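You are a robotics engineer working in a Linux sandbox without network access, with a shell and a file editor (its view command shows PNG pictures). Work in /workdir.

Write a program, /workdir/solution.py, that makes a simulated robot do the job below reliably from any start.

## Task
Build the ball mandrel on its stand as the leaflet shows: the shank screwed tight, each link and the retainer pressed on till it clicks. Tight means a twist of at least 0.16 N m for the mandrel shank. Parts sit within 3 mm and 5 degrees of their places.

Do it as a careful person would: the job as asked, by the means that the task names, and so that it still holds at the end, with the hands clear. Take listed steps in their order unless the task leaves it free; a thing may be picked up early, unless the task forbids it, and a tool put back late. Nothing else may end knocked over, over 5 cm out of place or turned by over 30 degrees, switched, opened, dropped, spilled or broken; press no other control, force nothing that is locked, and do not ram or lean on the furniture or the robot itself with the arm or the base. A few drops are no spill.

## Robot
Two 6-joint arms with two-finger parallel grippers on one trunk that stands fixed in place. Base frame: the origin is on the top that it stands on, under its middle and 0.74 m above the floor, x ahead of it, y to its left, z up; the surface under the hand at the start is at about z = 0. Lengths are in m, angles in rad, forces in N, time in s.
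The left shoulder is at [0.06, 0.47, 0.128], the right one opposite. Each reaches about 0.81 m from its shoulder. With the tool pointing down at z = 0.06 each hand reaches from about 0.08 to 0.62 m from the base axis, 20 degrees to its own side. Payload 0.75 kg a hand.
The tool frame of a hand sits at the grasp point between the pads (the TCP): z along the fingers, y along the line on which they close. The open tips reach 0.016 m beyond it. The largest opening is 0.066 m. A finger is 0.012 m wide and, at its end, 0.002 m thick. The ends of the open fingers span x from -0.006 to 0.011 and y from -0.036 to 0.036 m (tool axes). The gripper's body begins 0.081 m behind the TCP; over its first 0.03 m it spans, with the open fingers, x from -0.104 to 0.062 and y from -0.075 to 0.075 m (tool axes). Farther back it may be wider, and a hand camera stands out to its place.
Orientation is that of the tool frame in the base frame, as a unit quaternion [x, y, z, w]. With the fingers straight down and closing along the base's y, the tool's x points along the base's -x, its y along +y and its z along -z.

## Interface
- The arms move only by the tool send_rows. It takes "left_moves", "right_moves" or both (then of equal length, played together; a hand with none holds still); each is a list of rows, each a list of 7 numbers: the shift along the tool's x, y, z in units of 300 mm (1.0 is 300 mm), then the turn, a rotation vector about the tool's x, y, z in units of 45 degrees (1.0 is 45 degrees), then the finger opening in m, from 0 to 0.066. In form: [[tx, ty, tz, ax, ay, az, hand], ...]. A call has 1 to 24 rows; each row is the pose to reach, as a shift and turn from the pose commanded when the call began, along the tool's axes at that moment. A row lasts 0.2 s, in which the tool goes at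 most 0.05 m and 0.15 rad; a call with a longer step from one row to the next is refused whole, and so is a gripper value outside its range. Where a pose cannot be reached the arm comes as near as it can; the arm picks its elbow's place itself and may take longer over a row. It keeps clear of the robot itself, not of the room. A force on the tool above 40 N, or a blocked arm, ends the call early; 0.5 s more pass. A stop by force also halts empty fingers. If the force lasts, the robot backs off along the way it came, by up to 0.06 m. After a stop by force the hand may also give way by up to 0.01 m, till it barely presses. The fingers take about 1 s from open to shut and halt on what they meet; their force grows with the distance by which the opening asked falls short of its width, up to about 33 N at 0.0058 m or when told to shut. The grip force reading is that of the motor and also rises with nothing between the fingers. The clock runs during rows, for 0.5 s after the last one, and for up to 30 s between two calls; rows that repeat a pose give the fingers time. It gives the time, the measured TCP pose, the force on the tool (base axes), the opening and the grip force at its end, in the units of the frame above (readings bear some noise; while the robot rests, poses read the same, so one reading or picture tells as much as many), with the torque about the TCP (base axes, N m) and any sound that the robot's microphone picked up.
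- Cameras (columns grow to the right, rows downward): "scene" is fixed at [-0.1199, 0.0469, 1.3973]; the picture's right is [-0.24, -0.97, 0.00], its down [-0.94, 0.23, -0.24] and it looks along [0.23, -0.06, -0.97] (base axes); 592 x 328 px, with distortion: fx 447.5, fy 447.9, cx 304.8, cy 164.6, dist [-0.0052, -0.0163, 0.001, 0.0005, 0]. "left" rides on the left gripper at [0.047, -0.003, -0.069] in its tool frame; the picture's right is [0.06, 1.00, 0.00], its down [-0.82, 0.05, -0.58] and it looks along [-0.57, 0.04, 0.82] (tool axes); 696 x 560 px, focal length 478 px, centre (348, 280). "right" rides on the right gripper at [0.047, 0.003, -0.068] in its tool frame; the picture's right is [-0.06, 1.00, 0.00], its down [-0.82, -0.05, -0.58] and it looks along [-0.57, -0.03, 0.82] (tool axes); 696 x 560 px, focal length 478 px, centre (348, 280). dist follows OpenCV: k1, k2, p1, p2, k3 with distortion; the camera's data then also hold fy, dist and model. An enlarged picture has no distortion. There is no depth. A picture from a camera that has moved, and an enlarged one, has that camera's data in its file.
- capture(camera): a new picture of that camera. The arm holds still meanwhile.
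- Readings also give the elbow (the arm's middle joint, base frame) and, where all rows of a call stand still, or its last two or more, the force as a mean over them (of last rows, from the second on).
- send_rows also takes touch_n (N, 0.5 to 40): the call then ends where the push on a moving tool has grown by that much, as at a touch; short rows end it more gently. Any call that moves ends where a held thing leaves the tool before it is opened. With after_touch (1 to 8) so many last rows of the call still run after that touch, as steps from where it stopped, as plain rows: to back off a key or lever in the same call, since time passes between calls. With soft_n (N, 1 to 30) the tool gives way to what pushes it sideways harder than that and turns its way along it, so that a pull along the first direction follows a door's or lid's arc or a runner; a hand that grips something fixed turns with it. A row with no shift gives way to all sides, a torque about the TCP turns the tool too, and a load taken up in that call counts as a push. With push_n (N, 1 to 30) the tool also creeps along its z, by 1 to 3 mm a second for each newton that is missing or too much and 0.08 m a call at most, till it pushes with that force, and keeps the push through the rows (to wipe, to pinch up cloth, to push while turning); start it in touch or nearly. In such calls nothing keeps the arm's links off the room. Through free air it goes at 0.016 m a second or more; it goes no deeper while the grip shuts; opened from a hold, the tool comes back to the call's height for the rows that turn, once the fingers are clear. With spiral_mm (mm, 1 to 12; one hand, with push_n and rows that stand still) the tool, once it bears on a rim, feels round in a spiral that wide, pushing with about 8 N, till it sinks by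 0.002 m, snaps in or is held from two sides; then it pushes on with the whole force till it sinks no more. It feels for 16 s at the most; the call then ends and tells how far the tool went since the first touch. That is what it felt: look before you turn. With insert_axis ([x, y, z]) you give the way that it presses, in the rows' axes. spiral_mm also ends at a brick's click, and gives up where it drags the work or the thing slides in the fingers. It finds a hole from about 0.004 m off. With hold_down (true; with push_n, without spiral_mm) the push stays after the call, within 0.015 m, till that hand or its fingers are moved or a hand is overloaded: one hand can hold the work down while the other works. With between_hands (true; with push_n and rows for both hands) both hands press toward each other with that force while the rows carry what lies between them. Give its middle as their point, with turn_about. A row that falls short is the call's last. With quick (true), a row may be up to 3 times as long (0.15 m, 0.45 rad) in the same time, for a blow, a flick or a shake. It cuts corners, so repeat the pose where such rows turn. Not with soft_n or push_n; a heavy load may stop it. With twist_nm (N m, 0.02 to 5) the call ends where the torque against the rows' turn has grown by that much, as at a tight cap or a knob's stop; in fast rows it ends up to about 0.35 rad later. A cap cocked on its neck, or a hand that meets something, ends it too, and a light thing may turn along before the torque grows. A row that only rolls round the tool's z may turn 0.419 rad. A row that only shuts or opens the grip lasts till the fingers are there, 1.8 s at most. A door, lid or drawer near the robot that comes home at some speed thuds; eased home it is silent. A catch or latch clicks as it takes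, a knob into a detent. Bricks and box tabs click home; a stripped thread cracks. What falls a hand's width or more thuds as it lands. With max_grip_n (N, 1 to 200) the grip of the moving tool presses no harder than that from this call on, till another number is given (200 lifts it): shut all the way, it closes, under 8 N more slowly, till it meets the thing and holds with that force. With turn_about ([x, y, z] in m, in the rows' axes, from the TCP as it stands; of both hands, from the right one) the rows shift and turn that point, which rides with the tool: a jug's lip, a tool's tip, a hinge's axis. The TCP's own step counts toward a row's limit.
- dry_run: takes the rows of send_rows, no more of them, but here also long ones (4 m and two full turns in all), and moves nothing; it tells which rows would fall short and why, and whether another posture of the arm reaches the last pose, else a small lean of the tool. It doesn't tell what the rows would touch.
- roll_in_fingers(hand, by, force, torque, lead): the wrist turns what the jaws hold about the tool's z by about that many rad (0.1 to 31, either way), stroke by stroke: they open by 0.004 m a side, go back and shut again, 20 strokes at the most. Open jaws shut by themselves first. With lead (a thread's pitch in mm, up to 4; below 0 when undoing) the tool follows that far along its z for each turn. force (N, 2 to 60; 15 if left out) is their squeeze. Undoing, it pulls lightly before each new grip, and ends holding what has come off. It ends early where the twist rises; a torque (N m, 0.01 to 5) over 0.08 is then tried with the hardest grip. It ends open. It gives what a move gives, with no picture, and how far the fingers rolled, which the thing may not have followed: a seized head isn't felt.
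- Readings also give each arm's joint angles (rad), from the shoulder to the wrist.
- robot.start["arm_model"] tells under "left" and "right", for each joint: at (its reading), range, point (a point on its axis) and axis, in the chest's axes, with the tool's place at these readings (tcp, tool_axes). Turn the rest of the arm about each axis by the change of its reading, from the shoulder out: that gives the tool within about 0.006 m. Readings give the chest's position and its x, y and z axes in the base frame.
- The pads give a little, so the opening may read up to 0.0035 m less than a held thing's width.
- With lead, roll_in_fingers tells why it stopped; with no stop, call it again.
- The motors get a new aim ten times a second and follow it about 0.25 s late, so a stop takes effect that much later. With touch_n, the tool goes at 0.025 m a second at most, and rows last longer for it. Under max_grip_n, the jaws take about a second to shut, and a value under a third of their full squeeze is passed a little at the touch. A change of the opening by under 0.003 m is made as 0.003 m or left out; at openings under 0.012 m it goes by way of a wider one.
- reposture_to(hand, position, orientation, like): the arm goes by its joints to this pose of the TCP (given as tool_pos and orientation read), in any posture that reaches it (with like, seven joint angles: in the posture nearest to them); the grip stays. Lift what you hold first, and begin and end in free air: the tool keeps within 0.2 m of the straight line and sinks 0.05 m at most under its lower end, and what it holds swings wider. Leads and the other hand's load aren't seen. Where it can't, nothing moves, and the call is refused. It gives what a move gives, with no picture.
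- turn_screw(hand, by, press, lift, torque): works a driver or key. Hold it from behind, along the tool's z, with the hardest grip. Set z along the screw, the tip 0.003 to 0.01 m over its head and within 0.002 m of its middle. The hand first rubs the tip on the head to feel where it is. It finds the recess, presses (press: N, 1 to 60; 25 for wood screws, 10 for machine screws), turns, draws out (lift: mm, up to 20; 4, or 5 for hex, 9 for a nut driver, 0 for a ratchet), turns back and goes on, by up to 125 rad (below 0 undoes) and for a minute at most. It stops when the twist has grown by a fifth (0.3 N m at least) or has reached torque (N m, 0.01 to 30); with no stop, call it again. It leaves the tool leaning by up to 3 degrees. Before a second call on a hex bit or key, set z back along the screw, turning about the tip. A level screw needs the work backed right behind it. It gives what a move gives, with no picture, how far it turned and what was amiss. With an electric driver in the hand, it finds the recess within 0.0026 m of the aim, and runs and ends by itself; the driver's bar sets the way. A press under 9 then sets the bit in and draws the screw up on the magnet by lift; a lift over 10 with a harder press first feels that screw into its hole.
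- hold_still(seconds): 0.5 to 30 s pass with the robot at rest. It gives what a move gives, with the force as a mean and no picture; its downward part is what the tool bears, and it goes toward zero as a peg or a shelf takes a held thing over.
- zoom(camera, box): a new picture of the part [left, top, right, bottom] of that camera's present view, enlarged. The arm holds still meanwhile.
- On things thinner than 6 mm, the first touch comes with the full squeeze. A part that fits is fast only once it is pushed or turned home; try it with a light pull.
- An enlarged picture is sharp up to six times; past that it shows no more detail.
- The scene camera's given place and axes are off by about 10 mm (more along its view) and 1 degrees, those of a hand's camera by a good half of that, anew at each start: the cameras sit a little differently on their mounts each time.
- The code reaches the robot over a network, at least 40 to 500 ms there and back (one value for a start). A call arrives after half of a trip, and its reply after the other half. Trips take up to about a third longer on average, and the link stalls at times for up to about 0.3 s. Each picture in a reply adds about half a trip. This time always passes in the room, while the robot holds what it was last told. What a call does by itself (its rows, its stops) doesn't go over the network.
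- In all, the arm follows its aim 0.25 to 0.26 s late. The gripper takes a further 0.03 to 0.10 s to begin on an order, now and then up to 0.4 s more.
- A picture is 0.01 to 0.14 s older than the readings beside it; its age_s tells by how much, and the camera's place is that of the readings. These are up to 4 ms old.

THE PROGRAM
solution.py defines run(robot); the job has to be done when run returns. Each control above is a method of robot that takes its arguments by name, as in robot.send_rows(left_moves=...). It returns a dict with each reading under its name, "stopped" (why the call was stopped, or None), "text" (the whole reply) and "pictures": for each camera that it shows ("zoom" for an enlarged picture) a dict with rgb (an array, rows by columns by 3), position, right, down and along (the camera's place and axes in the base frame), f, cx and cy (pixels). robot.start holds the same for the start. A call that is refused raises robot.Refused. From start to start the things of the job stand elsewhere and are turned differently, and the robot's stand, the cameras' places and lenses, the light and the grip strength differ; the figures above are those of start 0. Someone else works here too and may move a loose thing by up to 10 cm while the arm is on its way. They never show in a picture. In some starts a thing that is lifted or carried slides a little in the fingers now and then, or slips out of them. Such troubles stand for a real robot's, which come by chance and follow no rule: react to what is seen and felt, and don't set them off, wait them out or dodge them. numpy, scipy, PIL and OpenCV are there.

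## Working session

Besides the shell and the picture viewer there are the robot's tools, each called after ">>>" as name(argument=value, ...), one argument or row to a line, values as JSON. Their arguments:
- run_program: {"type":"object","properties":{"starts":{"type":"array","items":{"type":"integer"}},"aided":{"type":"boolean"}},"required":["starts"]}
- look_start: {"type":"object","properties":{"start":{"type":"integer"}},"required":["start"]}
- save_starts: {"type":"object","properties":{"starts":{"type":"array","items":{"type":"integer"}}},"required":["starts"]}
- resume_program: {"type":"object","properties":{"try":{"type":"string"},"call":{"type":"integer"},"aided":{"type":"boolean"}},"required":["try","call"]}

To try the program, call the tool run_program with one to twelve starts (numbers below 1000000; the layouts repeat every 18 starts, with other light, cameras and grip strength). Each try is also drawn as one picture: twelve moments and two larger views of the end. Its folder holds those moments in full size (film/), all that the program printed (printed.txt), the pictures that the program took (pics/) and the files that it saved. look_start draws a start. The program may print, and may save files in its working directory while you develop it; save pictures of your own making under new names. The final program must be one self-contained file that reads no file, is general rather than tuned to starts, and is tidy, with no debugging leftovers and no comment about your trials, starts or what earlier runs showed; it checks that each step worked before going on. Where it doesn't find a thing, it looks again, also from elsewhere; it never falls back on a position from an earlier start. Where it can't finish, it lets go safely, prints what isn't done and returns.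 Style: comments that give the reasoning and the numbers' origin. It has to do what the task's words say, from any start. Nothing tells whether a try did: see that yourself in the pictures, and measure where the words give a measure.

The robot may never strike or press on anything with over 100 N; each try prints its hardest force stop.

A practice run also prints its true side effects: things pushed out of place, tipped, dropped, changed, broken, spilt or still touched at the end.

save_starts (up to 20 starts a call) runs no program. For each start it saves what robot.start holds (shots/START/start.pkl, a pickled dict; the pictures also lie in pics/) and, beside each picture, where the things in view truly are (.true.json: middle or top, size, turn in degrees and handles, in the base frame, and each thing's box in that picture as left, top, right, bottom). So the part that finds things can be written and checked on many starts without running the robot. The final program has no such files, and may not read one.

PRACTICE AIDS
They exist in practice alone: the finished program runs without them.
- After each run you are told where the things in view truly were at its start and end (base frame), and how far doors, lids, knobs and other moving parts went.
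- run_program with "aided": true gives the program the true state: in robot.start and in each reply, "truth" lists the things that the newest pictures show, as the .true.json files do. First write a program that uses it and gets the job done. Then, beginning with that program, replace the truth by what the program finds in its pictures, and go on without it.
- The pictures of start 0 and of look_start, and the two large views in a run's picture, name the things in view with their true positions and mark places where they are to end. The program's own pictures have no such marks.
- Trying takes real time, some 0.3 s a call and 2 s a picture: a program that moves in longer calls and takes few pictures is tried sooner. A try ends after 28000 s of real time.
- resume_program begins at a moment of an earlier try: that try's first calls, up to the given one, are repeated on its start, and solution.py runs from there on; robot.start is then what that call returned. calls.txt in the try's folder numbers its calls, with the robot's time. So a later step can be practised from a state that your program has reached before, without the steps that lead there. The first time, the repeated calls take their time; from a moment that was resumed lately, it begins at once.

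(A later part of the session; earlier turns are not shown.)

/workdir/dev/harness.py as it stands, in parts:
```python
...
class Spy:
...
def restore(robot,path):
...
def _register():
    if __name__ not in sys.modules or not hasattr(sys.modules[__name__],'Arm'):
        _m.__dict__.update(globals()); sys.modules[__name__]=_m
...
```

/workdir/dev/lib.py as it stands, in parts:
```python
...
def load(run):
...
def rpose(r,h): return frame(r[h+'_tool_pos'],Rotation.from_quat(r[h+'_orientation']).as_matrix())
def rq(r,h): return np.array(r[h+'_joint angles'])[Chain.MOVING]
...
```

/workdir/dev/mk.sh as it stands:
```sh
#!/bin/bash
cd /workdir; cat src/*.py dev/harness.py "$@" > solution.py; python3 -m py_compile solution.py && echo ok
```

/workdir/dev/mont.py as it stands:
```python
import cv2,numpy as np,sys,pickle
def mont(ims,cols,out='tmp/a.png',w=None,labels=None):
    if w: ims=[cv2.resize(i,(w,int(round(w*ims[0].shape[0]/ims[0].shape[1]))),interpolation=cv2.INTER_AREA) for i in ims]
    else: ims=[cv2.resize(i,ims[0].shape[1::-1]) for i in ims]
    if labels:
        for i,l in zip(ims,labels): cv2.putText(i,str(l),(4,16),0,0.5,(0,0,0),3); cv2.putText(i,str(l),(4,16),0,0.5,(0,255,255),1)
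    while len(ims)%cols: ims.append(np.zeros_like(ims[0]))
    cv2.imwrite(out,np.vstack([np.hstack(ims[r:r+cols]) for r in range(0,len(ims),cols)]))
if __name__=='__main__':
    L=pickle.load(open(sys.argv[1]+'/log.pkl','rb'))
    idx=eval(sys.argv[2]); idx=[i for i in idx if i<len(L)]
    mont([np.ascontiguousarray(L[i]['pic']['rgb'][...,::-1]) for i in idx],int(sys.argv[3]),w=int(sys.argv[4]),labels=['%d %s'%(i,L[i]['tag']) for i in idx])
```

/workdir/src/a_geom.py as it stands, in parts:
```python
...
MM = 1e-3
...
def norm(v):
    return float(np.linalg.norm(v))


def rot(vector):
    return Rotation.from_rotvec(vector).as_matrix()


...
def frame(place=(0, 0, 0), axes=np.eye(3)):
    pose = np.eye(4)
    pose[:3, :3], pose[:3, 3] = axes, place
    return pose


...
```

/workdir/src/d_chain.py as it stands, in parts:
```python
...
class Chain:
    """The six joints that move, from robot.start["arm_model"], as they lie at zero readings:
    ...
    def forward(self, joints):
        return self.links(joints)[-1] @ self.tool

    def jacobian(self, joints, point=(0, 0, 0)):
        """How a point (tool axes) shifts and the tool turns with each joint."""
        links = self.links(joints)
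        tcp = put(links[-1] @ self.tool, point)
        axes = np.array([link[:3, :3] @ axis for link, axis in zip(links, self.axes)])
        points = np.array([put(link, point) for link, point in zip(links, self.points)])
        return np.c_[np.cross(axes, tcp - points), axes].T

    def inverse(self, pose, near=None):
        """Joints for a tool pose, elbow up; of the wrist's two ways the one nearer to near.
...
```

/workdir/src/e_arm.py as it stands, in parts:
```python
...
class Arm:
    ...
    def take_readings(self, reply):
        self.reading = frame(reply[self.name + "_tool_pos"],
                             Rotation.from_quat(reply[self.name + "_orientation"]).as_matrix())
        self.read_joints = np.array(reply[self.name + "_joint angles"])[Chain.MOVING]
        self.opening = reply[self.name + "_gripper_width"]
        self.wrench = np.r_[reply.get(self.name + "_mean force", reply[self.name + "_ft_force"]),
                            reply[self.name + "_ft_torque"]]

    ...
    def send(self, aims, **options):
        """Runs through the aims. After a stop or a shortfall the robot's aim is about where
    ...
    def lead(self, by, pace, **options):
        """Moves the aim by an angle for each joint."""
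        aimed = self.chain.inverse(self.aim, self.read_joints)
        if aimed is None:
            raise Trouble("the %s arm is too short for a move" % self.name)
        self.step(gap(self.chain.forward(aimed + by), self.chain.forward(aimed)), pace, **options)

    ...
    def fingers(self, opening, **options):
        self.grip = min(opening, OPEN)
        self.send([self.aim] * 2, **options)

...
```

```bash
cd /workdir && cat > dev/run7.py <<'E'


def run(robot):
    robot = Spy(robot); _register()
    st = robot.start
    job = restore(robot, '/workdir/runs/030_start68/ck_prepared.pkl')
    arm = job.arms[1]
    arm.take_readings(st); arm.aim = arm.reading; arm.grip = 0
    # aim as it was: lead [0.001 -0.029 0.023 -0.007 -0.018]
    q = arm.chain.inverse(arm.reading, arm.read_joints)
    arm.aim = arm.chain.forward(q + [0.001, -0.029, 0.023, -0.007, -0.018, 0])
    def show(tag):
        qa = arm.chain.inverse(arm.aim, arm.read_joints); q = arm.chain.inverse(arm.reading, arm.read_joints)
        tau = arm.chain.jacobian(arm.joints).T @ arm.wrench
        print(tag, (arm.reading[:3, 3] / MM).round(1), q[1:3].round(3), 'lead', (qa - q).round(3)[:5], 'F', arm.wrench[:3].round(1), round(norm(arm.wrench[:3]), 1), 'tau', tau.round(1)[:5], 'STOP' * arm.cut_short)
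    show('0')
    for k in range(14):
        arm.lead(np.array([0, -0.012, -0.008 if k < 3 else 0, 0, 0, 0]), 0.01, rest=2); show(k)
        if norm(arm.wrench[:3]) > 28:
            arm.send([arm.aim] * 8); show(' wait')
E
bash dev/mk.sh dev/run7.py
```

```text
ok
```

>>> resume_program(
  try="030_start68",
  call=65,
)

```text
start 68: the program ran to its end; ended at 138 s after 18 calls; force stops 2, the hardest at 40 N; side effects: mdl shank is still touched; picture: runs/032_start68/film.png
truly, at the start (base frame, m): mandrel ball middle [0.452, -0.143, 0.009], turned 170.0 degrees; mandrel ball middle [0.409, 0.124, 0.009], turned 146.0 degrees; mandrel ball middle [0.505, -0.309, 0.009], turned 165.0 degrees; mandrel shank middle [0.553, -0.068, 0.019], turned 38.0 degrees; steel mandrel link middle [0.45, 0.251, 0.01], turned 0.0 degrees; black mandrel link middle [0.434, 0.302, 0.01], turned 13.0 degrees; blue ball retainer middle [0.316, 0.125, 0.009], turned 141.0 degrees; leaflet middle [0.18, 0.048, 0.133], turned 90.0 degrees
truly, at the end (base frame, m): mandrel ball middle [0.452, -0.143, 0.009], turned 170.0 degrees; mandrel ball middle [0.409, 0.124, 0.009], turned 146.0 degrees; mandrel ball middle [0.505, -0.309, 0.009], turned 165.0 degrees; mandrel shank middle [0.553, -0.069, 0.025], turned -72.0 degrees; steel mandrel link middle [0.45, 0.251, 0.01], turned 0.0 degrees; black mandrel link middle [0.434, 0.302, 0.01], turned 13.0 degrees; blue ball retainer middle [0.316, 0.125, 0.009], turned 141.0 degrees; leaflet middle [0.18, 0.048, 0.133], turned 90.0 degrees
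6] lead [ 0.001 -0.029  0.022 -0.007 -0.018] F [-1.1 -0.8 -0.5] 1.4 tau [ 0.1  0.2  0.2 -0.1  0. ] 
0 [547.  -76.6  23.8] [0.966 0.71 ] lead [ 0.001 -0.039  0.01  -0.007 -0.011] F [14.6 11.7 -0.3] 18.7 tau [-0.2 -1.5 -3.8 -0.1 -3.3] 
1 [547.5 -76.8  24.8] [0.967 0.706] lead [ 0.    -0.052  0.007 -0.003 -0.014] F [ 4.3  3.2 -5.2] 7.5 tau [-0.1  2.5  0.4  0.  -1. ] 
2 [549.5 -75.2  30.2] [0.962 0.7  ] lead [ 0.    -0.059  0.005 -0.001 -0.011] F [ 13.2  11.  -10.1] 19.9 tau [ 0.1  5.   0.1 -0.  -2.5] 
3 [549.5 -75.3  29.2] [0.963 0.7  ] lead [0. 0. 0. 0. 0.] F [ 18.   14.9 -11.2] 25.9 tau [ 0.1  4.6 -1.4  0.  -4.1] STOP
4 [548.1 -76.2  28.7] [0.964 0.699] lead [-0.001 -0.013  0.001  0.001 -0.009] F [-7.5 -5.6 -5.5] 10.9 tau [0.2 4.3 3.9 0.  2.1] 
5 [547.8 -76.5  28. ] [0.961 0.706] lead [-0.    -0.022 -0.006  0.001 -0.005] F [ 3.5  2.4 -6.4] 7.7 tau [-0.2  3.7  1.4 -0.  -0.4] 
6 [547.9 -75.7  28.6] [0.962 0.704] lead [-0.001 -0.034 -0.004 -0.    -0.004] F [ 7.4  6.4 -8.2] 12.8 tau [ 0.2  4.1  0.6 -0.1 -1.6] 
7 [548.3 -75.6  29.1] [0.959 0.708] lead [-0.001 -0.044 -0.008  0.002  0.001] F [22.8 18.8 -7.6] 30.5 tau [ 0.   2.2 -3.6  0.  -5. ] 
 wait [548.7 -75.8  29.6] [0.96  0.704] lead [-0.001 -0.045 -0.005  0.001 -0.001] F [23.2 18.8 -7.9] 30.9 tau [-0.1  2.3 -3.6  0.  -5.1] 
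8 [548.5 -75.9  29.2] [0.958 0.71 ] lead [-0.    -0.055 -0.01  -0.001  0.003] F [27.3 22.2 -9.4] 36.4 tau [-0.2  2.7 -4.2 -0.1 -6. ] 
 wait [548.5 -76.   30. ] [0.957 0.709] lead [ 0.    -0.054 -0.009 -0.001  0.001] F [28.5 23.2 -9.5] 38.0 tau [-0.1  2.7 -4.5 -0.  -6.3] 
9 [548.  -75.7  30.7] [0.955 0.71 ] lead [-0.001 -0.064 -0.01  -0.001  0.   ] F [ 22.7  18.6 -13.2] 32.2 tau [-0.   5.3 -2.1 -0.1 -5.2] 
 wait [548.4 -75.6  31.9] [0.954 0.709] lead [-0.    -0.063 -0.009 -0.002  0.001] F [ 22.3  18.2 -12.9] 31.5 tau [-0.1  5.2 -2.  -0.1 -5.1] 
10 [548.6 -76.2  32.6] [0.951 0.712] lead [0. 0. 0. 0. 0.] F [ 31.1  25.3 -13.5] 42.3 tau [-0.1  4.7 -4.1 -0.  -7.1] STOP
 wait [548.5 -76.4  31.8] [0.953 0.711] lead [ 0.    -0.001  0.    -0.001 -0.001] F [-3.3 -2.8 -3.2] 5.4 tau [-0.   2.3  1.9  0.   0.8] 
11 [547.2 -76.7  31.2] [0.954 0.709] lead [ 0.    -0.015  0.003 -0.004 -0.009] F [-2.2 -1.2 -4.9] 5.5 tau [ 0.3  3.6  2.5 -0.1  1. ] 
12 [547.1 -76.8  31.3] [0.954 0.71 ] lead [ 0.    -0.026  0.002 -0.004 -0.009] F [-0.2  0.1 -6.9] 6.9 tau [0.1 4.1 2.2 0.1 0.2] 
13 [547.8 -77.   30.4] [0.953 0.715] lead [ 0.    -0.038 -0.003 -0.    -0.002] F [18.1 14.6 -6.6] 24.2 tau [-0.1  2.2 -2.6  0.  -3.9]
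```

```bash
cd /workdir && grep -h "pick shank" runs/02[4-9]*/log.txt runs/030*/log.txt | awk '{print}' | sort -t'[' -k2 | cut -c13-130 | awk '{print}' | sed 's/  */ /g' | sort -k12 | head -90; cat > dev/t18.py <<'E'
import sys; sys.path.insert(0,'/workdir/dev')
from lib import *
for run in sorted(glob.glob('/workdir/runs/030*')):
    D=load(run); st=D['start']
    ch={h:Chain(st['arm_model'][h],frame(st['chest position'])) for h in('left','right')}
    out=[]
    for n,name,kw,r in D['events']:
        if name!='send_rows': continue
        h='left' if 'left_moves' in kw else 'right'
        q=rq(r,h); J=ch[h].jacobian(q,(0,0,-ch[h].hand))[:3,:3]
        tau=J.T@np.array(r[h+'_ft_force'])
        out.append((n,h=='left',q[1],q[2],*tau,norm(r[h+'_ft_force']),r[h+'_gripper_width']))
    o=np.array(out)
    print(os.path.basename(run))
    for row in o[np.argsort(-o[:,5])[:6]]: print('   ',row.round(2))
E
python3 dev/t18.py
```

```text
pick shank right slant 75 cost 2.28 open 0.056 [ 1.17 -0.02 2.37 0.2 0.56 2.57] [ 0.164 -0.166 0.019]
pick shank right slant 75 cost 2.28 open 0.056 [ 1.15 -0.03 2.37 0.2 0.56 2.57] [ 0.168 -0.167 0.019]
pick shank left slant 75 cost 1.68 open 0.056 [ 2.43 -0.11 2.47 -0.34 0.63 -2.02] [-0.12 0.255 0.019]
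pick shank right slant 65 cost 1.64 open 0.056 [ 0.6 -0.17 2.61 0.63 0.79 1.14] [ 0.177 -0.277 0.019]
pick shank left slant 65 cost 1.47 open 0.056 [ 2. -0.19 2.62 0.7 0.64 1.44] [-0.117 0.291 0.019]
pick shank left slant 65 cost 1.47 open 0.056 [ 2. -0.19 2.63 0.7 0.64 1.43] [-0.115 0.292 0.019]
pick shank left slant 65 cost 1.47 open 0.056 [ 2. -0.19 2.63 0.7 0.64 1.44] [-0.115 0.293 0.019]
pick shank left slant 55 cost 1.31 open 0.056 [ 1.01 0. 2.5 -0.44 1.15 -0.46] [0.209 0.391 0.019]
pick shank left slant 55 cost 1.62 open 0.056 [ 1.01 0. 2.5 -0.44 1.15 -0.46] [0.21 0.391 0.019]
pick shank left slant 65 cost 1.05 open 0.056 [ 0.41 0.07 2.31 -0.29 1.13 -0.48] [0.278 0.438 0.019]
pick shank left slant 65 cost 1.14 open 0.056 [ 2.49 0.19 2.13 -0.28 1.18 -0.5 ] [-0.112 0.268 0.019]
pick shank left slant 65 cost 1.14 open 0.056 [ 2.5 0.2 2.12 -0.28 1.19 -0.49] [-0.116 0.268 0.019]
pick shank left slant 65 cost 1.14 open 0.056 [ 2.5 0.2 2.12 -0.28 1.19 -0.5 ] [-0.116 0.267 0.019]
pick shank left slant 65 cost 1.15 open 0.056 [ 2.5 0.21 2.1 -0.28 1.2 -0.49] [-0.121 0.266 0.019]
pick shank left slant 65 cost 2.36 open 0.056 [ 1.56 0.26 2.02 -0.58 0.67 -1.79] [0.139 0.051 0.019]
pick shank right slant 75 cost 2.18 open 0.056 [ 1.54 0.29 1.92 -0.31 0.99 -1.24] [ 0.13 -0.096 0.019]
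pick shank right slant 75 cost 2.37 open 0.056 [ 1.55 0.31 1.9 -0.31 1. -1.24] [ 0.129 -0.093 0.019]
pick shank left slant -65 cost 3.76 open 0.056 [ 0.94 0.31 1.93 0.1 0.47 -0.18] [0.331 0.087 0.019]
pick shank left slant -65 cost 3.76 open 0.056 [ 0.94 0.31 1.93 0.1 0.47 -0.18] [0.331 0.087 0.019]
pick shank left slant -65 cost 3.76 open 0.056 [ 0.94 0.31 1.93 0.1 0.47 -0.18] [0.331 0.087 0.019]
pick shank left slant -65 cost 3.76 open 0.056 [ 0.94 0.31 1.93 0.1 0.47 -0.18] [0.331 0.087 0.019]
pick shank left slant -65 cost 3.77 open 0.056 [ 0.93 0.32 1.92 0.1 0.47 -0.19] [0.333 0.085 0.019]
pick shank left slant -65 cost 3.77 open 0.056 [ 0.93 0.32 1.92 0.1 0.47 -0.2 ] [0.333 0.085 0.019]
pick shank right slant 95 cost 11.74 open 0.056 [ 1.41 0.34 1.8 0.1 0.97 -1.37] [ 0.113 -0.062 0.019]
pick shank right slant 95 cost 12.35 open 0.056 [ 1.41 0.35 1.8 0.1 0.98 -1.38] [ 0.116 -0.06 0.019]
pick shank left slant 65 cost 2.03 open 0.056 [ 1.16 0.37 1.85 -0.49 1.07 -1.11] [0.299 0.153 0.019]
pick shank right slant 95 cost 12.02 open 0.056 [ 1.41 0.44 1.64 0.1 1.05 -1.49] [ 0.12 -0.029 0.019]
pick shank left slant 65 cost 1.95 open 0.056 [ 1.44 0.45 1.72 -0.38 1.25 -0.83] [0.189 0.102 0.019]
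pick shank right slant 65 cost 2.09 open 0.056 [ 1.49 0.71 1.23 -0.24 1.56 -0.55] [ 0.147 -0.033 0.019]
pick shank right slant 65 cost 2.09 open 0.056 [ 1.49 0.71 1.24 -0.24 1.56 -0.55] [ 0.148 -0.033 0.019]
pick shank right slant 75 cost 1.73 open 0.056 [ 1.52 0.84 0.95 -0.22 1.5 -0.95] [0.136 0.049 0.019]
pick shank right slant 85 cost 2.51 open 0.056 [ 1.39 0.85 0.91 -0.04 1.46 -0.49] [0.168 0.057 0.019]
pick shank right slant 75 cost 1.77 open 0.056 [ 1.51 0.87 0.89 -0.2 1.55 -0.84] [0.139 0.05 0.019]
pick shank left slant 65 cost 2.23 open 0.056 [ 0.97 0.92 0.83 -0.03 1.82 -0.07] [0.335 0.081 0.019]
pick shank left slant 65 cost 2.23 open 0.056 [ 0.97 0.92 0.84 -0.03 1.82 -0.07] [0.335 0.081 0.019]
pick shank right slant 105 cost 13.45 open 0.056 [ 0.69 0.97 0.7 -0.01 1.21 0.04] [ 0.544 -0.072 0.019]
pick shank right slant 105 cost 13.47 open 0.056 [ 0.69 0.98 0.68 -0.01 1.22 0.02] [ 0.546 -0.072 0.019]
pick shank right slant 65 cost 1.31 open 0.056 [1.43 0.84 0.99 0.09 1.74 0.2 ] [ 0.104 -0.011 0.019]
pick shank right slant 75 cost 1.48 open 0.056 [1.38 0.8 1.02 0. 1.58 0.01] [0.15 0.009 0.019]
pick shank right slant 75 cost 1.47 open 0.056 [1.38 0.78 1.05 0. 1.56 0.01] [0.149 0.005 0.019]
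pick shank left slant 65 cost 1.44 open 0.056 [-0.07 0.61 1.43 -0.39 1.35 -0.93] [0.496 0.583 0.019]
pick shank left slant 65 cost 2.47 open 0.056 [0.71 0.54 1.55 0.48 0.86 1.87] [0.401 0.073 0.019]
pick shank left slant 65 cost 2.19 open 0.056 [0.98 0.53 1.57 0.45 1.2 1.11] [0.228 0.055 0.019]
pick shank right slant 65 cost 2.02 open 0.056 [1.13 0.51 1.6 0.38 1.29 0.85] [ 0.161 -0.069 0.019]
pick shank right slant 65 cost 1.17 open 0.056 [0.75 0.48 1.65 0.12 1.43 0.24] [ 0.303 -0.21 0.019]
pick shank right slant 65 cost 1.73 open 0.056 [0.75 0.48 1.66 0.12 1.43 0.24] [ 0.302 -0.209 0.019]
pick shank left slant 65 cost 1.9 open 0.056 [0.99 0.43 1.74 0.33 1.28 0.69] [0.202 0.128 0.019]
pick shank left slant 65 cost 1.88 open 0.056 [0.99 0.41 1.78 0.34 1.27 0.69] [0.198 0.134 0.019]
pick shank right slant 75 cost 1.89 open 0.056 [1.24 0.33 1.86 0.12 1.19 0.38] [ 0.147 -0.136 0.019]
pick shank left slant 65 cost 1.59 open 0.056 [0.72 0.18 2.15 0.31 1.16 0.56] [0.215 0.25 0.019]
pick shank left slant 65 cost 1.15 open 0.056 [0.72 0.18 2.15 0.32 1.16 0.56] [0.214 0.251 0.019]
pick shank left slant 65 cost 1.71 open 0.056 [0.7 0.18 2.16 0.43 1.07 0.8 ] [0.223 0.225 0.019]
pick shank left slant 65 cost 1.71 open 0.056 [0.7 0.18 2.16 0.43 1.07 0.8 ] [0.223 0.225 0.019]
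pick shank left slant 65 cost 1.71 open 0.056 [0.69 0.18 2.16 0.43 1.08 0.79] [0.225 0.228 0.019]
pick shank left slant 75 cost 2.46 open 0.056 [0.63 0.08 2.23 0.1 0.57 2.85] [0.346 0.246 0.019]
pick shank left slant 75 cost 2.46 open 0.056 [0.64 0.08 2.24 0.1 0.57 2.86] [0.342 0.243 0.019]
pick shank right slant 65 cost 1.62 open 0.056 [0.85 0.05 2.34 0.42 1.05 0.71] [ 0.152 -0.249 0.019]
pick shank left slant 65 cost 1.05 open 0.056 [0.82 0.01 2.39 0.31 1.1 0.5 ] [0.147 0.289 0.019]
030_start47
    [143.     1.     0.87   1.06  -0.13  12.82   2.52  37.98   0.04]
    [142.     1.     0.87   1.06  -0.35  12.3    2.12  38.32   0.04]
    [141.     1.     0.87   1.06  -0.43  10.31   1.37  34.82   0.04]
    [140.     1.     0.87   1.06  -1.24  10.02   2.17  28.56   0.04]
    [242.     1.     0.84   1.03  -0.07   6.97   1.7   18.97   0.04]
    [89.    1.    0.83  1.06 -0.42  6.57  0.85 22.29  0.04]
030_start56
    [140.     0.     0.78   1.19   0.02   6.31   1.1   18.3    0.04]
    [116.     0.     0.78   1.2   -0.29   6.24   1.38  16.59   0.04]
    [141.     0.     0.77   1.19   0.01   5.91   1.7   13.94   0.04]
    [145.     0.     0.77   1.19  -0.73   5.88   0.79  18.37   0.04]
    [92.    0.    0.76  1.2   0.11  5.87  1.51 14.58  0.04]
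    [91.    0.    0.78  1.2  -0.43  5.84  2.28 11.78  0.04]
030_start57
    [253.     1.     0.22   1.83  -0.06   5.07   3.    12.47   0.04]
    [513.     1.     0.5    1.03  -0.35   3.75  -0.18  17.99   0.04]
    [266.     1.     0.89   1.01  -0.47   3.65   0.87  10.24   0.04]
    [658.     1.     0.49   1.03  -0.36   3.64  -0.21  17.64   0.04]
    [511.     1.     0.5    1.02   0.03   3.59  -0.18  17.28   0.04]
    [659.     1.     0.49   1.05  -0.1    3.52  -0.44  18.55   0.04]
030_start58
    [63.    1.    0.05  2.07  0.09  3.62  2.84 11.    0.04]
    [314.     0.     0.37   1.26  -0.17   3.38   0.38  10.55   0.04]
    [302.     0.     0.22   1.83   0.28   3.19   1.86   7.84   0.04]
    [319.     0.     0.36   1.28  -0.45   2.93   0.43   8.71   0.04]
    [313.     0.     0.38   1.26  -0.33   2.84  -0.46  13.25   0.04]
    [434.     1.     0.33   1.68  -0.13   2.81   1.65   6.44   0.04]
030_start59
    [255.     0.     0.79   1.17   3.48  10.46   2.31  28.78   0.02]
    [254.     0.     0.79   1.17   2.68   6.51   0.66  22.27   0.02]
    [579.     0.     0.36   1.23   0.5    5.44   2.52  10.44   0.04]
    [580.     0.     0.36   1.23   0.2    4.88   1.14  12.59   0.04]
    [578.     0.     0.36   1.23   0.34   4.33  -0.37  18.7    0.04]
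    [583.     0.     0.36   1.23   0.39   3.92   2.09   7.55   0.04]
030_start60
    [66.    1.    0.16  1.94 -0.22  4.47  3.03 12.03  0.04]
    [464.     1.     0.58   0.92  -0.5    3.74   1.3    8.4    0.04]
    [372.     0.     0.76   0.97   0.09   3.7    2.02   6.8    0.04]
    [478.     1.     0.57   0.98  -0.22   3.47  -0.4   19.18   0.04]
    [643.     1.     0.6    0.8    0.27   3.27  -0.28  21.94   0.04]
    [495.     1.     0.56   1.05  -0.04   3.26  -0.6   18.54   0.04]
030_start61
    [158.     0.     0.83   1.21  -0.14   5.96   0.8   18.41   0.04]
    [155.     0.     0.83   1.21  -0.13   5.79   1.24  15.51   0.04]
    [154.     0.     0.85   1.21  -0.3    5.41   2.52  10.29   0.04]
    [159.     0.     0.83   1.22  -0.06   5.24   0.55  16.9    0.04]
    [160.     0.     0.83   1.22  -0.4    4.45   0.95  11.91   0.04]
    [525.     1.     0.59   0.83   0.09   3.73  -0.12  21.86   0.04]
030_start62
    [183.     0.     0.64   1.56   0.01   5.92   2.36  12.92   0.04]
    [159.     0.     0.65   1.57   0.26   5.71   1.85  13.15   0.04]
    [136.     0.     0.64   1.57  -0.19   5.68   2.5   12.21   0.04]
    [181.     0.     0.66   1.56  -0.41   5.57   1.27  14.16   0.04]
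    [160.     0.     0.64   1.57   0.25   5.51   1.63  13.02   0.04]
    [182.     0.     0.65   1.56   0.01   5.5    1.71  12.8    0.04]
030_start63
    [67.    0.    0.67  1.14  0.17  5.62  2.77 10.41  0.04]
    [207.     1.     0.01   1.91  -0.11   3.81   1.79   9.61   0.04]
    [592.     0.     0.49   0.96  -0.08   3.04   1.5    5.42   0.04]
    [427.     0.     0.47   1.48   0.57   2.94   1.29   6.22   0.02]
    [498.     1.     0.22   1.85   0.24   2.9    1.9    7.43   0.04]
    [260.     0.     0.49   1.45  -0.01   2.89   1.44   5.89   0.02]
030_start64
    [91.    1.    0.86  1.16 -0.18  6.26  1.25 17.53  0.04]
    [90.    1.    0.86  1.16 -0.31  6.23  0.75 20.23  0.04]
    [94.    1.    0.86  1.16 -0.36  5.72  0.65 18.84  0.04]
    [95.    1.    0.85  1.16 -0.03  4.63  0.62 14.62  0.04]
    [89.    1.    0.87  1.14  0.1   4.33  1.21 10.46  0.04]
    [77.    1.   -0.04  2.14  0.35  3.68  2.67 11.38  0.04]
030_start65
    [60.    1.    0.04  2.08 -0.23  4.16  2.88 12.2   0.04]
    [548.     1.     0.54   0.98  -0.16   3.79   0.04  17.15   0.04]
    [547.     1.     0.55   0.97  -0.12   3.66  -0.25  19.16   0.04]
    [536.     1.     0.54   0.91   0.02   3.46  -0.3   19.95   0.04]
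    [411.     0.     0.8    0.88  -0.26   3.41   1.64   6.     0.02]
    [267.     0.     0.76   1.15  -0.02   3.4    0.93   8.26   0.02]
030_start68
    [79.    0.    0.35  1.19  0.26  5.15  0.92 14.88  0.04]
    [589.     1.     0.74   1.07   0.1    3.56   1.73   6.49   0.04]
    [368.     1.     0.67   1.15   0.64   3.41   1.76   6.48   0.02]
    [81.    0.   -0.34  1.59 -0.06  3.38  0.96  8.13  0.04]
    [473.     0.     0.44   1.2   -0.13   3.33  -0.45  15.71   0.04]
    [606.     1.     0.48   1.02   0.36   3.31   1.05   7.72   0.04]
```

```bash
cd /workdir && cat > dev/run7.py <<'E'


def run(robot):
    robot = Spy(robot); _register()
    st = robot.start
    job = restore(robot, '/workdir/runs/030_start68/ck_prepared.pkl')
    arm = job.arms[1]
    arm.take_readings(st); arm.aim = arm.reading; arm.grip = 0
    q = arm.chain.inverse(arm.reading, arm.read_joints)
    arm.aim = arm.chain.forward(q + [0.001, -0.029, 0.023, -0.007, -0.018, 0])
    def show(tag):
        qa = arm.chain.inverse(arm.aim, arm.read_joints); q = arm.chain.inverse(arm.reading, arm.read_joints)
        tau = arm.chain.jacobian(arm.joints, (0, 0, -arm.chain.hand))[:3, :3].T @ arm.wrench[:3]
        print(tag, (arm.reading[2, 3] / MM).round(1), q[1:3].round(3), (qa - q).round(3)[[1, 2, 4]], round(norm(arm.wrench[:3])), tau.round(1)[1:], 'STOP' * arm.cut_short)
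    show('0')
    arm.fingers(0.056); show('open')
    for k in range(10):
        arm.lead(np.array([0, -0.01, -0.008 if k < 3 else 0, 0, 0, 0]), 0.01, rest=2); show(k)
E
bash dev/mk.sh dev/run7.py
```

```text
ok
```

>>> resume_program(
  try="030_start68",
  call=65,
)

```text
start 68: the program ran to its end; ended at 125 s after 11 calls; force stops 0; side effects: none; picture: runs/033_start68/film.png
truly, at the start (base frame, m): mandrel ball middle [0.452, -0.143, 0.009], turned 170.0 degrees; mandrel ball middle [0.409, 0.124, 0.009], turned 146.0 degrees; mandrel ball middle [0.505, -0.309, 0.009], turned 165.0 degrees; mandrel shank middle [0.553, -0.068, 0.019], turned 38.0 degrees; steel mandrel link middle [0.45, 0.251, 0.01], turned 0.0 degrees; black mandrel link middle [0.434, 0.302, 0.01], turned 13.0 degrees; blue ball retainer middle [0.316, 0.125, 0.009], turned 141.0 degrees; leaflet middle [0.18, 0.048, 0.133], turned 90.0 degrees
truly, at the end (base frame, m): mandrel ball middle [0.452, -0.143, 0.009], turned 170.0 degrees; mandrel ball middle [0.409, 0.124, 0.009], turned 146.0 degrees; mandrel ball middle [0.505, -0.309, 0.009], turned 165.0 degrees; mandrel shank middle [0.55, -0.066, 0.019], turned 128.0 degrees; steel mandrel link middle [0.45, 0.251, 0.01], turned 0.0 degrees; black mandrel link middle [0.434, 0.302, 0.01], turned 13.0 degrees; blue ball retainer middle [0.316, 0.125, 0.009], turned 141.0 degrees; leaflet middle [0.18, 0.048, 0.133], turned 90.0 degrees
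0 23.9 [0.968 0.706] [-0.029  0.022 -0.018] 1 [0.2 0.2] 
open 23.9 [0.967 0.708] [-0.028  0.021 -0.017] 1 [-0.1  0. ] 
0 25.4 [0.966 0.704] [-0.037  0.016 -0.017] 6 [2.7 1. ] 
1 35.5 [0.953 0.7  ] [-0.034  0.012 -0.011] 15 [2.8 0.4] 
2 44.6 [0.94  0.698] [-0.031  0.007 -0.01 ] 11 [3.  0.8] 
3 52.2 [0.929 0.696] [-0.03   0.009 -0.007] 20 [ 2.7 -0.1] 
4 55.5 [0.925 0.693] [-0.036  0.011 -0.01 ] 5 [2.9 1.3] 
5 61.2 [0.92  0.685] [-0.041  0.019 -0.015] 9 [3.  0.9] 
6 70.9 [0.902 0.691] [-0.033  0.014 -0.011] 18 [2.8 0.1] 
7 75.3 [0.895 0.691] [-0.036  0.013 -0.013] 9 [2.8 0.8] 
8 83.1 [0.878 0.701] [-0.029  0.003 -0.003] 18 [2.9 0.2] 
9 86.2 [0.875 0.697] [-0.036  0.008 -0.009] 8 [3.1 1. ]
```

```bash
cd /workdir && grep -l "0.54[0-9] -0.072" runs/*/log.txt; for r in runs/02*_start50 runs/02*_start32 runs/02*_start14; do echo $r; grep -A7 "pick shank" $r/log.txt | cut -c1-150 | head -9; done; cat src/c_vision.py | sed -n 95,208p
```

```text
runs/026_start50/log.txt
runs/030_start68/log.txt
runs/026_start50
  54  110.4 pick shank right slant 105 cost 13.47 open 0.056 [ 0.69  0.98  0.68 -0.01  1.22  0.02] [ 0.546 -0.072  0.019]
  56  111.6   loose 0.91 [-0.9  1.  -0.8] -0.07 0.8
  60  117.9   loose 0.85 [-0.8 -0.3 -0.6] -0.19 0.84
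  71  132.9   shut 0.0376 [ 0.7 -1.7 -0.7 -0.4  0.2 -0.3] 1.2
  73  135.3   held 0.89 [4.6 0.  7.9] slant 104.7 side -0.0 w 0.0376
  75  138.7   !! right stops so far: 1, the hardest at 40 N | stopped in row 7 (right hand): the force on the tool passed its limit at 40 N (the readi
  75  138.7 TROUBLE the right arm was stopped on its way
  77  141.1   !! right stops so far: 2, the hardest at 40 N | stopped in row 6 (right hand): the force on the tool passed its limit at 40 N (the readi
--
runs/029_start50
runs/021_start32
runs/02*_start14
    """A shape's edge points in sight: places, pixels and the edges' normals in the picture."""
    points, tangents = shape.edges(put(inv(pose), view.eye), spacing)
    points, tangents = put(pose, points), tangents @ pose[:3, :3].T
    pixels = view.project(points)
    along = unit(view.project(points + 0.1 * MM * tangents) - pixels)
    keep = view.depth(points) > 0.02
    if not everything:
        keep &= view.inside(pixels) & view.clear(points)
    # Rims that fall together in the picture, as those of a chamfer seen from afar, count once.
    cell = spacing * view.f / max(np.mean(view.depth(points)), 0.02) if len(points) else 1
    crowd = (cdist(pixels, pixels) < 0.8 * cell) & (abs(along @ along.T) > 0.8)
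    keep &= crowd.sum(1) * (0.618 * np.arange(len(points)) % 1) < 1
    return points[keep], pixels[keep], along[keep, ::-1] * [1, -1]


def search(view, shape, poses, pivot, reach, grain):
    """Slides each of the poses across the picture by up to reach (m), in steps of about grain (m).
    Gives the best (score, pose) pairs, best first; the pivot (shape axes) keeps its depth."""
    found = []
    shrink = max(1, int(round(grain * view.f / view.depth(put(poses[0], pivot)))))
    maps = view.edge_maps(shrink)
    for pose in poses:
        middle = put(pose, pivot)
        depth = view.depth(middle)
        _, pixels, normals = outline(view, shape, pose, 1.5 * grain, everything=reach > 15 * MM)
        span = int(reach * view.f / max(depth, 0.02) / shrink) + 1
        total = np.zeros((2 * span + 1, 2 * span + 1), np.float32)
        faces = np.round(np.arctan2(normals[:, 1], normals[:, 0]) / (np.pi / 8)).astype(int) % 8
        for (u, v), k in zip(np.round((pixels + 0.5) / shrink - 0.5).astype(int) - span, faces):
            top, left = max(-v, 0), max(-u, 0)
            patch = maps[k, v + top:max(v + 2 * span + 1, 0), u + left:max(u + 2 * span + 1, 0)]
            total[top:top + patch.shape[0], left:left + patch.shape[1]] += patch
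        peaks = np.argwhere(total == cv2.dilate(total, np.ones((3, 3), np.uint8)))
        for v, u in peaks[np.argsort(-total[tuple(peaks.T)])[:3 if len(poses) < 4 else 1]]:
            by = view.pose[:3, :2] @ np.array([u - span, v - span]) * shrink * depth / view.f
            # The part is turned with the ray that leads to it, so that it looks the same there.
            new = turned(shifted(pose, by), swing(middle - view.eye, middle + by - view.eye), middle + by)
            found.append((total[v, u] / max(len(pixels), 10), new))
    return sorted(found, key=lambda item: -item[0])


def nearest_edges(view, pixels, normals, width):
    """How far along each normal (px) the picture's nearest clear edge lies, and how clear it is."""
    steps = np.arange(-2.5 * width - 1.5, 2.5 * width + 1.6, 0.5)
    line = pixels[:, None] + steps[:, None] * normals[:, None]
    side = (normals[:, ::-1] * [1, -1])[:, None]
    strips = np.array([view.colours(line + k * side) for k in (-3, -1.5, 0, 1.5, 3)])
    colours = strips.mean(0)
    # Contrast relative to the brightness there, less what runs across the edge's direction.
    level = colours.mean((1, 2))[:, None] + 25
    slope = np.linalg.norm(np.gradient(colours, 0.5, axis=1), axis=2) / level
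    aslant = np.linalg.norm(strips[3] - strips[1], axis=2) / 3 / level
    clarity = np.clip((slope - aslant - 0.015) / 0.05, 0, 1)
    peak = (slope[:, 1:-1] >= slope[:, :-2]) & (slope[:, 1:-1] > slope[:, 2:])
    merit = peak * (clarity * np.minimum(slope, 0.2) ** 0.5)[:, 1:-1] * np.exp(-0.5 * (steps[1:-1] / width) ** 2)
    rows, best = np.arange(len(pixels)), merit.argmax(1) + 1
    before, at, after = (slope[rows, best + k] for k in (-1, 0, 1))
    fine = np.clip(0.5 * (before - after) / np.minimum(before - 2 * at + after, -1e-9), -0.5, 0.5)
    return steps[best] + 0.5 * fine, clarity[rows, best] * (merit.max(1) > 0)


# A fitted pose, the share of its edges that were found, the place of its pivot, and the length (m)
# of its edges in sight.
Fit = namedtuple("Fit", "pose score pivot length")


def support(fit):
    """Edges found count for a fit, edges missed against it, and those out of sight not at all."""
    return (fit.score - 0.45) * fit.length


def refine(view, shape, pose, pivot, prior, spread, spacing, widths=(5, 4, 3, 2, 1.5, 1.2, 1, 1)):
    """Pulls a pose onto the picture's edges. spread is the doubt about the prior pose: six
    deviations (base axes) of the pivot's place and of the turn."""
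    belief = np.diag(1 / np.asarray(spread, float) ** 2)
    for width in widths:
        points, pixels, normals = outline(view, shape, pose, spacing)
        if len(points) < 12:
            return Fit(pose, 0.0, put(pose, pivot), 0.0)
        offsets, clarity = nearest_edges(view, pixels, normals, width)
        middle = put(pose, pivot)
        plane = np.c_[normals * view.f, -((pixels - view.centre) * normals).sum(1)]
        pull = plane @ view.pose[:3, :3].T / view.depth(points)[:, None]
        slopes = np.c_[pull, np.cross(points - middle, pull)]
        back = np.r_[put(prior, pivot) - middle, rotvec(prior @ inv(pose))]
        step = np.zeros(6)
        for _ in range(4):
            # Neighbouring points share their errors: together they count as 60 of half a pixel.
            trust = clarity / (1 + ((offsets - slopes @ step) / (0.7 * width)) ** 2)
            trust *= min(1, 60 / len(points)) / (0.5 * width) ** 2
            weight = slopes.T @ (slopes * trust[:, None])
            step = np.linalg.solve(weight + belief, slopes.T @ (trust * offsets) + belief @ back)
        pose = shifted(turned(pose, step[3:], middle), step[:3])
    score = float(np.mean(clarity * (abs(offsets - slopes @ step) < 1.2)))
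    return Fit(pose, score, put(pose, pivot), len(points) * spacing)


def locate(view, shape, guesses, pivot, reach, spread, tries=3, grain=0.6 * MM):
    """The best fit of a shape within reach (m, across the picture) of any of the guessed poses."""
    grain = max(grain, 2.5 * view.depth(put(guesses[0], pivot)) / view.f)
    found = search(view, shape, guesses, pivot, reach, grain)
    return max((refine(view, shape, pose, pivot, pose, spread, 1.2 * grain) for _, pose in found[:tries]),
               key=lambda fit: fit.score)


def doubt(place, turn):
    return np.r_[np.broadcast_to(place, 3) * MM, np.broadcast_to(turn, 3) * DEG]


def at_depths(view, pose, pivot, steps):
    """The pose moved along its line of sight by each of the steps (mm)."""
    return [shifted(pose, unit(put(pose, pivot) - view.eye) * step * MM) for step in steps]

grep: runs/021_start32/log.txt: No such file or directory
grep: runs/02*_start14/log.txt: No such file or directory
```

```bash
cd /workdir && cat > dev/t19.py <<'E'
import sys; sys.path.insert(0,'/workdir/dev')
from lib import *
A=[]
for run in sorted(glob.glob('/workdir/runs/030*')):
    D=load(run); st=D['start']
    ch={h:Chain(st['arm_model'][h],frame(st['chest position'])) for h in('left','right')}
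    aim={h:rpose(st,h) for h in ch}; last={}
    out=[]
    for n,name,kw,r in D['events']:
        if name!='send_rows': continue
        h='left' if 'left_moves' in kw else 'right'
        row=np.array(kw[h+'_moves'][-1]); aim[h]=aim[h]@frame(row[:3]*0.3,rot(row[3:6]*np.pi/4))
        q=rq(r,h); qa=ch[h].inverse(aim[h],q)
        if r['stopped'] or 'out of reach' in r['text']: aim[h]=rpose(r,h); last.pop(h,None); continue
        if qa is None: continue
        lead=(qa-ch[h].inverse(rpose(r,h),q))
        w=np.r_[r.get(h+'_mean force',r[h+'_ft_force']),r[h+'_ft_torque']]
        Jw=ch[h].jacobian(q,(0,0,-ch[h].hand)); Jt=ch[h].jacobian(q)
        cur=np.r_[lead[1],Jw[:3,1]@w[:3],Jt[:,1]@w,Jt[:3,1]@w[:3],q]
        if h in last and abs(cur[4:]-last[h][4:]).max()<0.03: out.append(np.r_[(cur-last[h])[:4],q[2],r[h+'_gripper_width']])
        last[h]=cur
    o=np.array(out); A.append(o)
    res=[]
    for k in (1,2,3):
        s=np.linalg.lstsq(o[:,:1],o[:,k],rcond=None)[0][0]; e=o[:,k]-s*o[:,0]
        res+= [s, np.median(abs(e)), np.percentile(abs(e),90)]
    print(os.path.basename(run),len(o),np.round(res,2))
E
python3 dev/t19.py
```

```text
030_start47 386 [-170.94    0.4     1.23 -133.92    0.44    1.46 -133.26    0.49    1.6 ]
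030_start56 447 [-166.68    0.35    1.13 -115.97    0.43    1.76 -113.85    0.49    1.95]
030_start57 281 [-175.01    0.41    1.17 -144.7     0.51    1.98 -147.77    0.59    2.26]
030_start58 274 [-177.24    0.4     1.17 -148.9     0.43    1.68 -149.79    0.45    1.84]
030_start59 336 [-182.54    0.45    1.39 -137.09    0.47    1.75 -134.93    0.49    1.98]
030_start60 452 [-164.62    0.41    1.22 -107.12    0.53    2.2  -105.92    0.6     2.4 ]
030_start61 295 [-164.33    0.47    1.23 -108.97    0.56    1.97 -108.64    0.62    2.21]
030_start62 488 [-175.54    0.45    1.24 -125.4     0.41    1.43 -125.68    0.45    1.63]
030_start63 310 [-160.05    0.37    1.17 -116.9     0.48    1.65 -117.75    0.54    1.82]
030_start64 278 [-153.07    0.41    1.05 -106.41    0.46    1.46 -106.64    0.53    1.73]
030_start65 333 [-164.71    0.39    1.17 -114.53    0.46    1.85 -114.66    0.54    2.09]
030_start68 336 [-140.49    0.4     1.23  -87.46    0.54    2.49  -85.22    0.57    2.63]
```

```bash
cd /workdir && cat > dev/t20.py <<'E'
import sys; sys.path.insert(0,'/workdir/dev')
from lib import *
run=sys.argv[1]; a,b=int(sys.argv[2]),int(sys.argv[3])
D=load(run); st=D['start']
ch={h:Chain(st['arm_model'][h],frame(st['chest position'])) for h in('left','right')}
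aim={h:rpose(st,h) for h in ch}
for n,name,kw,r in D['events']:
    if name!='send_rows': continue
    h='left' if 'left_moves' in kw else 'right'
    row=np.array(kw[h+'_moves'][-1]); aim[h]=aim[h]@frame(row[:3]*0.3,rot(row[3:6]*np.pi/4))
    q=rq(r,h); qa=ch[h].inverse(aim[h],q)
    if r['stopped'] or 'out of reach' in r['text']: aim[h]=rpose(r,h); continue
    if qa is None or not a<=n<=b: continue
    lead=(qa-ch[h].inverse(rpose(r,h),q))
    w=np.r_[r.get(h+'_mean force',r[h+'_ft_force']),r[h+'_ft_torque']]
    Jw=ch[h].jacobian(q,(0,0,-ch[h].hand)); Jt=ch[h].jacobian(q)
    print(n,'z %.1f'%(rpose(r,h)[2,3]/MM),'lead N %.1f'%(lead[1]*165/-Jt[2,1]),'tcp %.1f'%(Jt[:,1]@w/Jt[2,1]),'wrist %.1f'%(Jw[:3,1]@w[:3]/Jw[2,1]),w.round(1),r.get('heard',''))
E
grep -n "push \|above" runs/030_start61/log.txt | awk '{print $2,$4,$5}' | tr '\n' ';' | cut -c1-600; echo; grep "carry ball" runs/030_start61/log.txt | head -2
```

```text
185 above shank;343 above steel;365 push [;366 push [;367 push [1.3;483 above black;497 push [;498 push [;499 push [;624 above retainer;634 push [;635 push [-0.;636 push [-0.;637 push [-0.2;

 267  484.2 carry ball 290 0.02 [ 1.17  0.54  1.21  0.04  0.97 -0.06]
 389  683.2 carry ball 290 0.01 [ 1.18  0.53  1.1   0.02  1.09 -0.05]
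```

```bash
cd /workdir && python3 dev/t20.py 030_start61 268 292; echo; python3 dev/t20.py 030_start61 358 368; echo;  python3 dev/t20.py 030_start61 630 638
```

```text
269 z 197.2 lead N 21.9 tcp 1.9 wrist -3.5 [ 1.5  5.1  4.5 -0.3  0.1 -0.1] 
270 z 163.6 lead N -0.4 tcp 2.8 wrist 2.3 [ 0.7 -2.3  3.3  0.2  0.   0. ] 
271 z 158.7 lead N -0.9 tcp 2.3 wrist 1.3 [ 1.6 -3.6  2.9  0.2  0.1 -0. ] 
274 z 156.0 lead N -1.7 tcp 2.2 wrist 0.7 [ 2.3 -4.6  2.8  0.2  0.1 -0.1] 
275 z 149.3 lead N -4.9 tcp 0.8 wrist -2.8 [ 4.6 -9.4  1.3  0.1  0.1 -0. ] 
276 z 145.6 lead N -6.9 tcp -0.0 wrist -5.3 [  6.4 -13.9   0.7   0.2   0.   -0. ] 
277 z 143.9 lead N -7.8 tcp -0.5 wrist -6.0 [  6.5 -14.8   0.3   0.3  -0.    0. ] 
278 z 142.8 lead N -8.5 tcp -0.8 wrist -5.7 [  5.7 -13.2  -0.1   0.2   0.1  -0. ] 
279 z 141.9 lead N -7.4 tcp -0.3 wrist -5.9 [  6.8 -15.1   0.5   0.2   0.1   0. ] 
280 z 141.4 lead N -5.2 tcp -0.2 wrist -5.0 [  5.7 -13.    0.4   0.2   0.   -0. ] 
281 z 140.9 lead N -3.6 tcp -0.8 wrist -3.6 [ 2.5 -6.4 -1.  -0.2 -0.   0. ] 
282 z 140.9 lead N -3.3 tcp -2.7 wrist -1.8 [-1.2  2.7 -3.  -0.2  0.   0. ] 
283 z 141.6 lead N -0.7 tcp 0.2 wrist -0.6 [ 1.3 -2.8  0.6  0.1  0.1  0. ] 
284 z 141.1 lead N 0.6 tcp -0.9 wrist 0.9 [-2.6  5.3 -1.4 -0.2 -0.1  0. ] 
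285 z 141.0 lead N 1.4 tcp -0.6 wrist 0.8 [-1.5  4.2 -0.9 -0.2 -0.   0. ] 
286 z 138.8 lead N 1.9 tcp 0.5 wrist 2.2 [-1.3  3.3  0.9  0.2  0.2 -0.1] 
287 z 136.6 lead N 1.6 tcp -0.4 wrist 2.1 [-2.3  6.2 -0.4  0.1  0.  -0. ] 
288 z 135.0 lead N 1.6 tcp 2.4 wrist 1.7 [ 1.1 -2.5  2.8  0.2  0.1 -0. ] 
289 z 130.2 lead N 0.8 tcp -0.3 wrist 1.9 [-2.9  5.9 -0.5 -0.1  0.   0. ] 
290 z 126.3 lead N -0.5 tcp 2.5 wrist 2.1 [ 0.9 -2.2  3.   0.2  0.   0. ] 
291 z 125.3 lead N -1.1 tcp 2.5 wrist 1.4 [ 1.4 -3.9  2.9  0.2  0.  -0. ] 
292 z 123.0 lead N -1.0 tcp 7.2 wrist 6.2 [ 1.5 -3.8  7.6  0.3 -0.  -0. ] 

358 z 151.9 lead N 1.2 tcp -0.7 wrist 2.0 [-3.7 -6.7 -1.7  0.2 -0.1  0. ] 
359 z 148.6 lead N 2.6 tcp -0.7 wrist 2.6 [-4.  -8.1 -1.7  0.2 -0.2 -0. ] 
360 z 148.4 lead N 0.5 tcp 0.7 wrist 0.8 [-0.2  1.3  1.3 -0.2  0.1  0. ] 
361 z 147.9 lead N -0.9 tcp 2.8 wrist 0.6 [ 2.6  6.2  3.7 -0.3  0.1  0. ] 
362 z 147.8 lead N -2.5 tcp 1.0 wrist -1.3 [ 1.5  4.4  0.9  0.1 -0.1 -0. ] 
363 z 147.9 lead N -4.3 tcp 0.4 wrist -3.1 [ 3.9  8.6  1.3 -0.2  0.2 -0. ] 
364 z 148.1 lead N -4.6 tcp 0.5 wrist -2.6 [ 3.9  7.6  1.4 -0.2  0.1 -0. ] 
365 z 147.8 lead N -0.6 tcp 7.5 wrist 4.0 [ 4.4  8.9  8.7 -0.3  0.3 -0. ] 
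366 z 147.7 lead N 4.9 tcp 12.4 wrist 9.2 [ 3.9  8.2 13.5 -0.2  0.2 -0. ] 
367 z 146.4 lead N 10.0 tcp 16.8 wrist 14.3 [ 2.7  7.  17.8 -0.2  0.3 -0. ] snap
368 z 146.4 lead N -0.1 tcp 0.4 wrist -0.2 [ 0.8  1.7  0.7 -0.1  0.1 -0.1] 

630 z 216.6 lead N -0.1 tcp 2.9 wrist 1.4 [ 3.5  3.7  4.4 -0.2  0.2  0. ] 
631 z 211.5 lead N -4.2 tcp 0.4 wrist -5.7 [ 7.4 13.7  3.8 -0.3  0.1  0. ] 
632 z 215.6 lead N -6.8 tcp -2.4 wrist -5.9 [ 4.   6.6 -1.1  0.  -0.1 -0. ] 
633 z 217.4 lead N -5.2 tcp -0.4 wrist -4.3 [ 4.9  8.9  2.1 -0.2  0.1  0. ] 
634 z 217.7 lead N 0.2 tcp 0.2 wrist -0.4 [1.  1.  0.5 0.  0.1 0. ] 
635 z 214.4 lead N 3.9 tcp 2.6 wrist 2.5 [ 0.6  1.2  3.3 -0.2  0.1  0. ] 
636 z 212.5 lead N 8.1 tcp 12.0 wrist 11.6 [ 1.4  2.2 13.2 -0.3  0.2  0. ] 
637 z 211.4 lead N 11.7 tcp 17.9 wrist 19.6 [-1.2 -2.5 17.9 -0.2  0.2  0. ] snap
638 z 211.7 lead N 0.4 tcp 4.2 wrist 1.5 [ 2.4  5.2  5.   0.1  0.  -0. ] 
```

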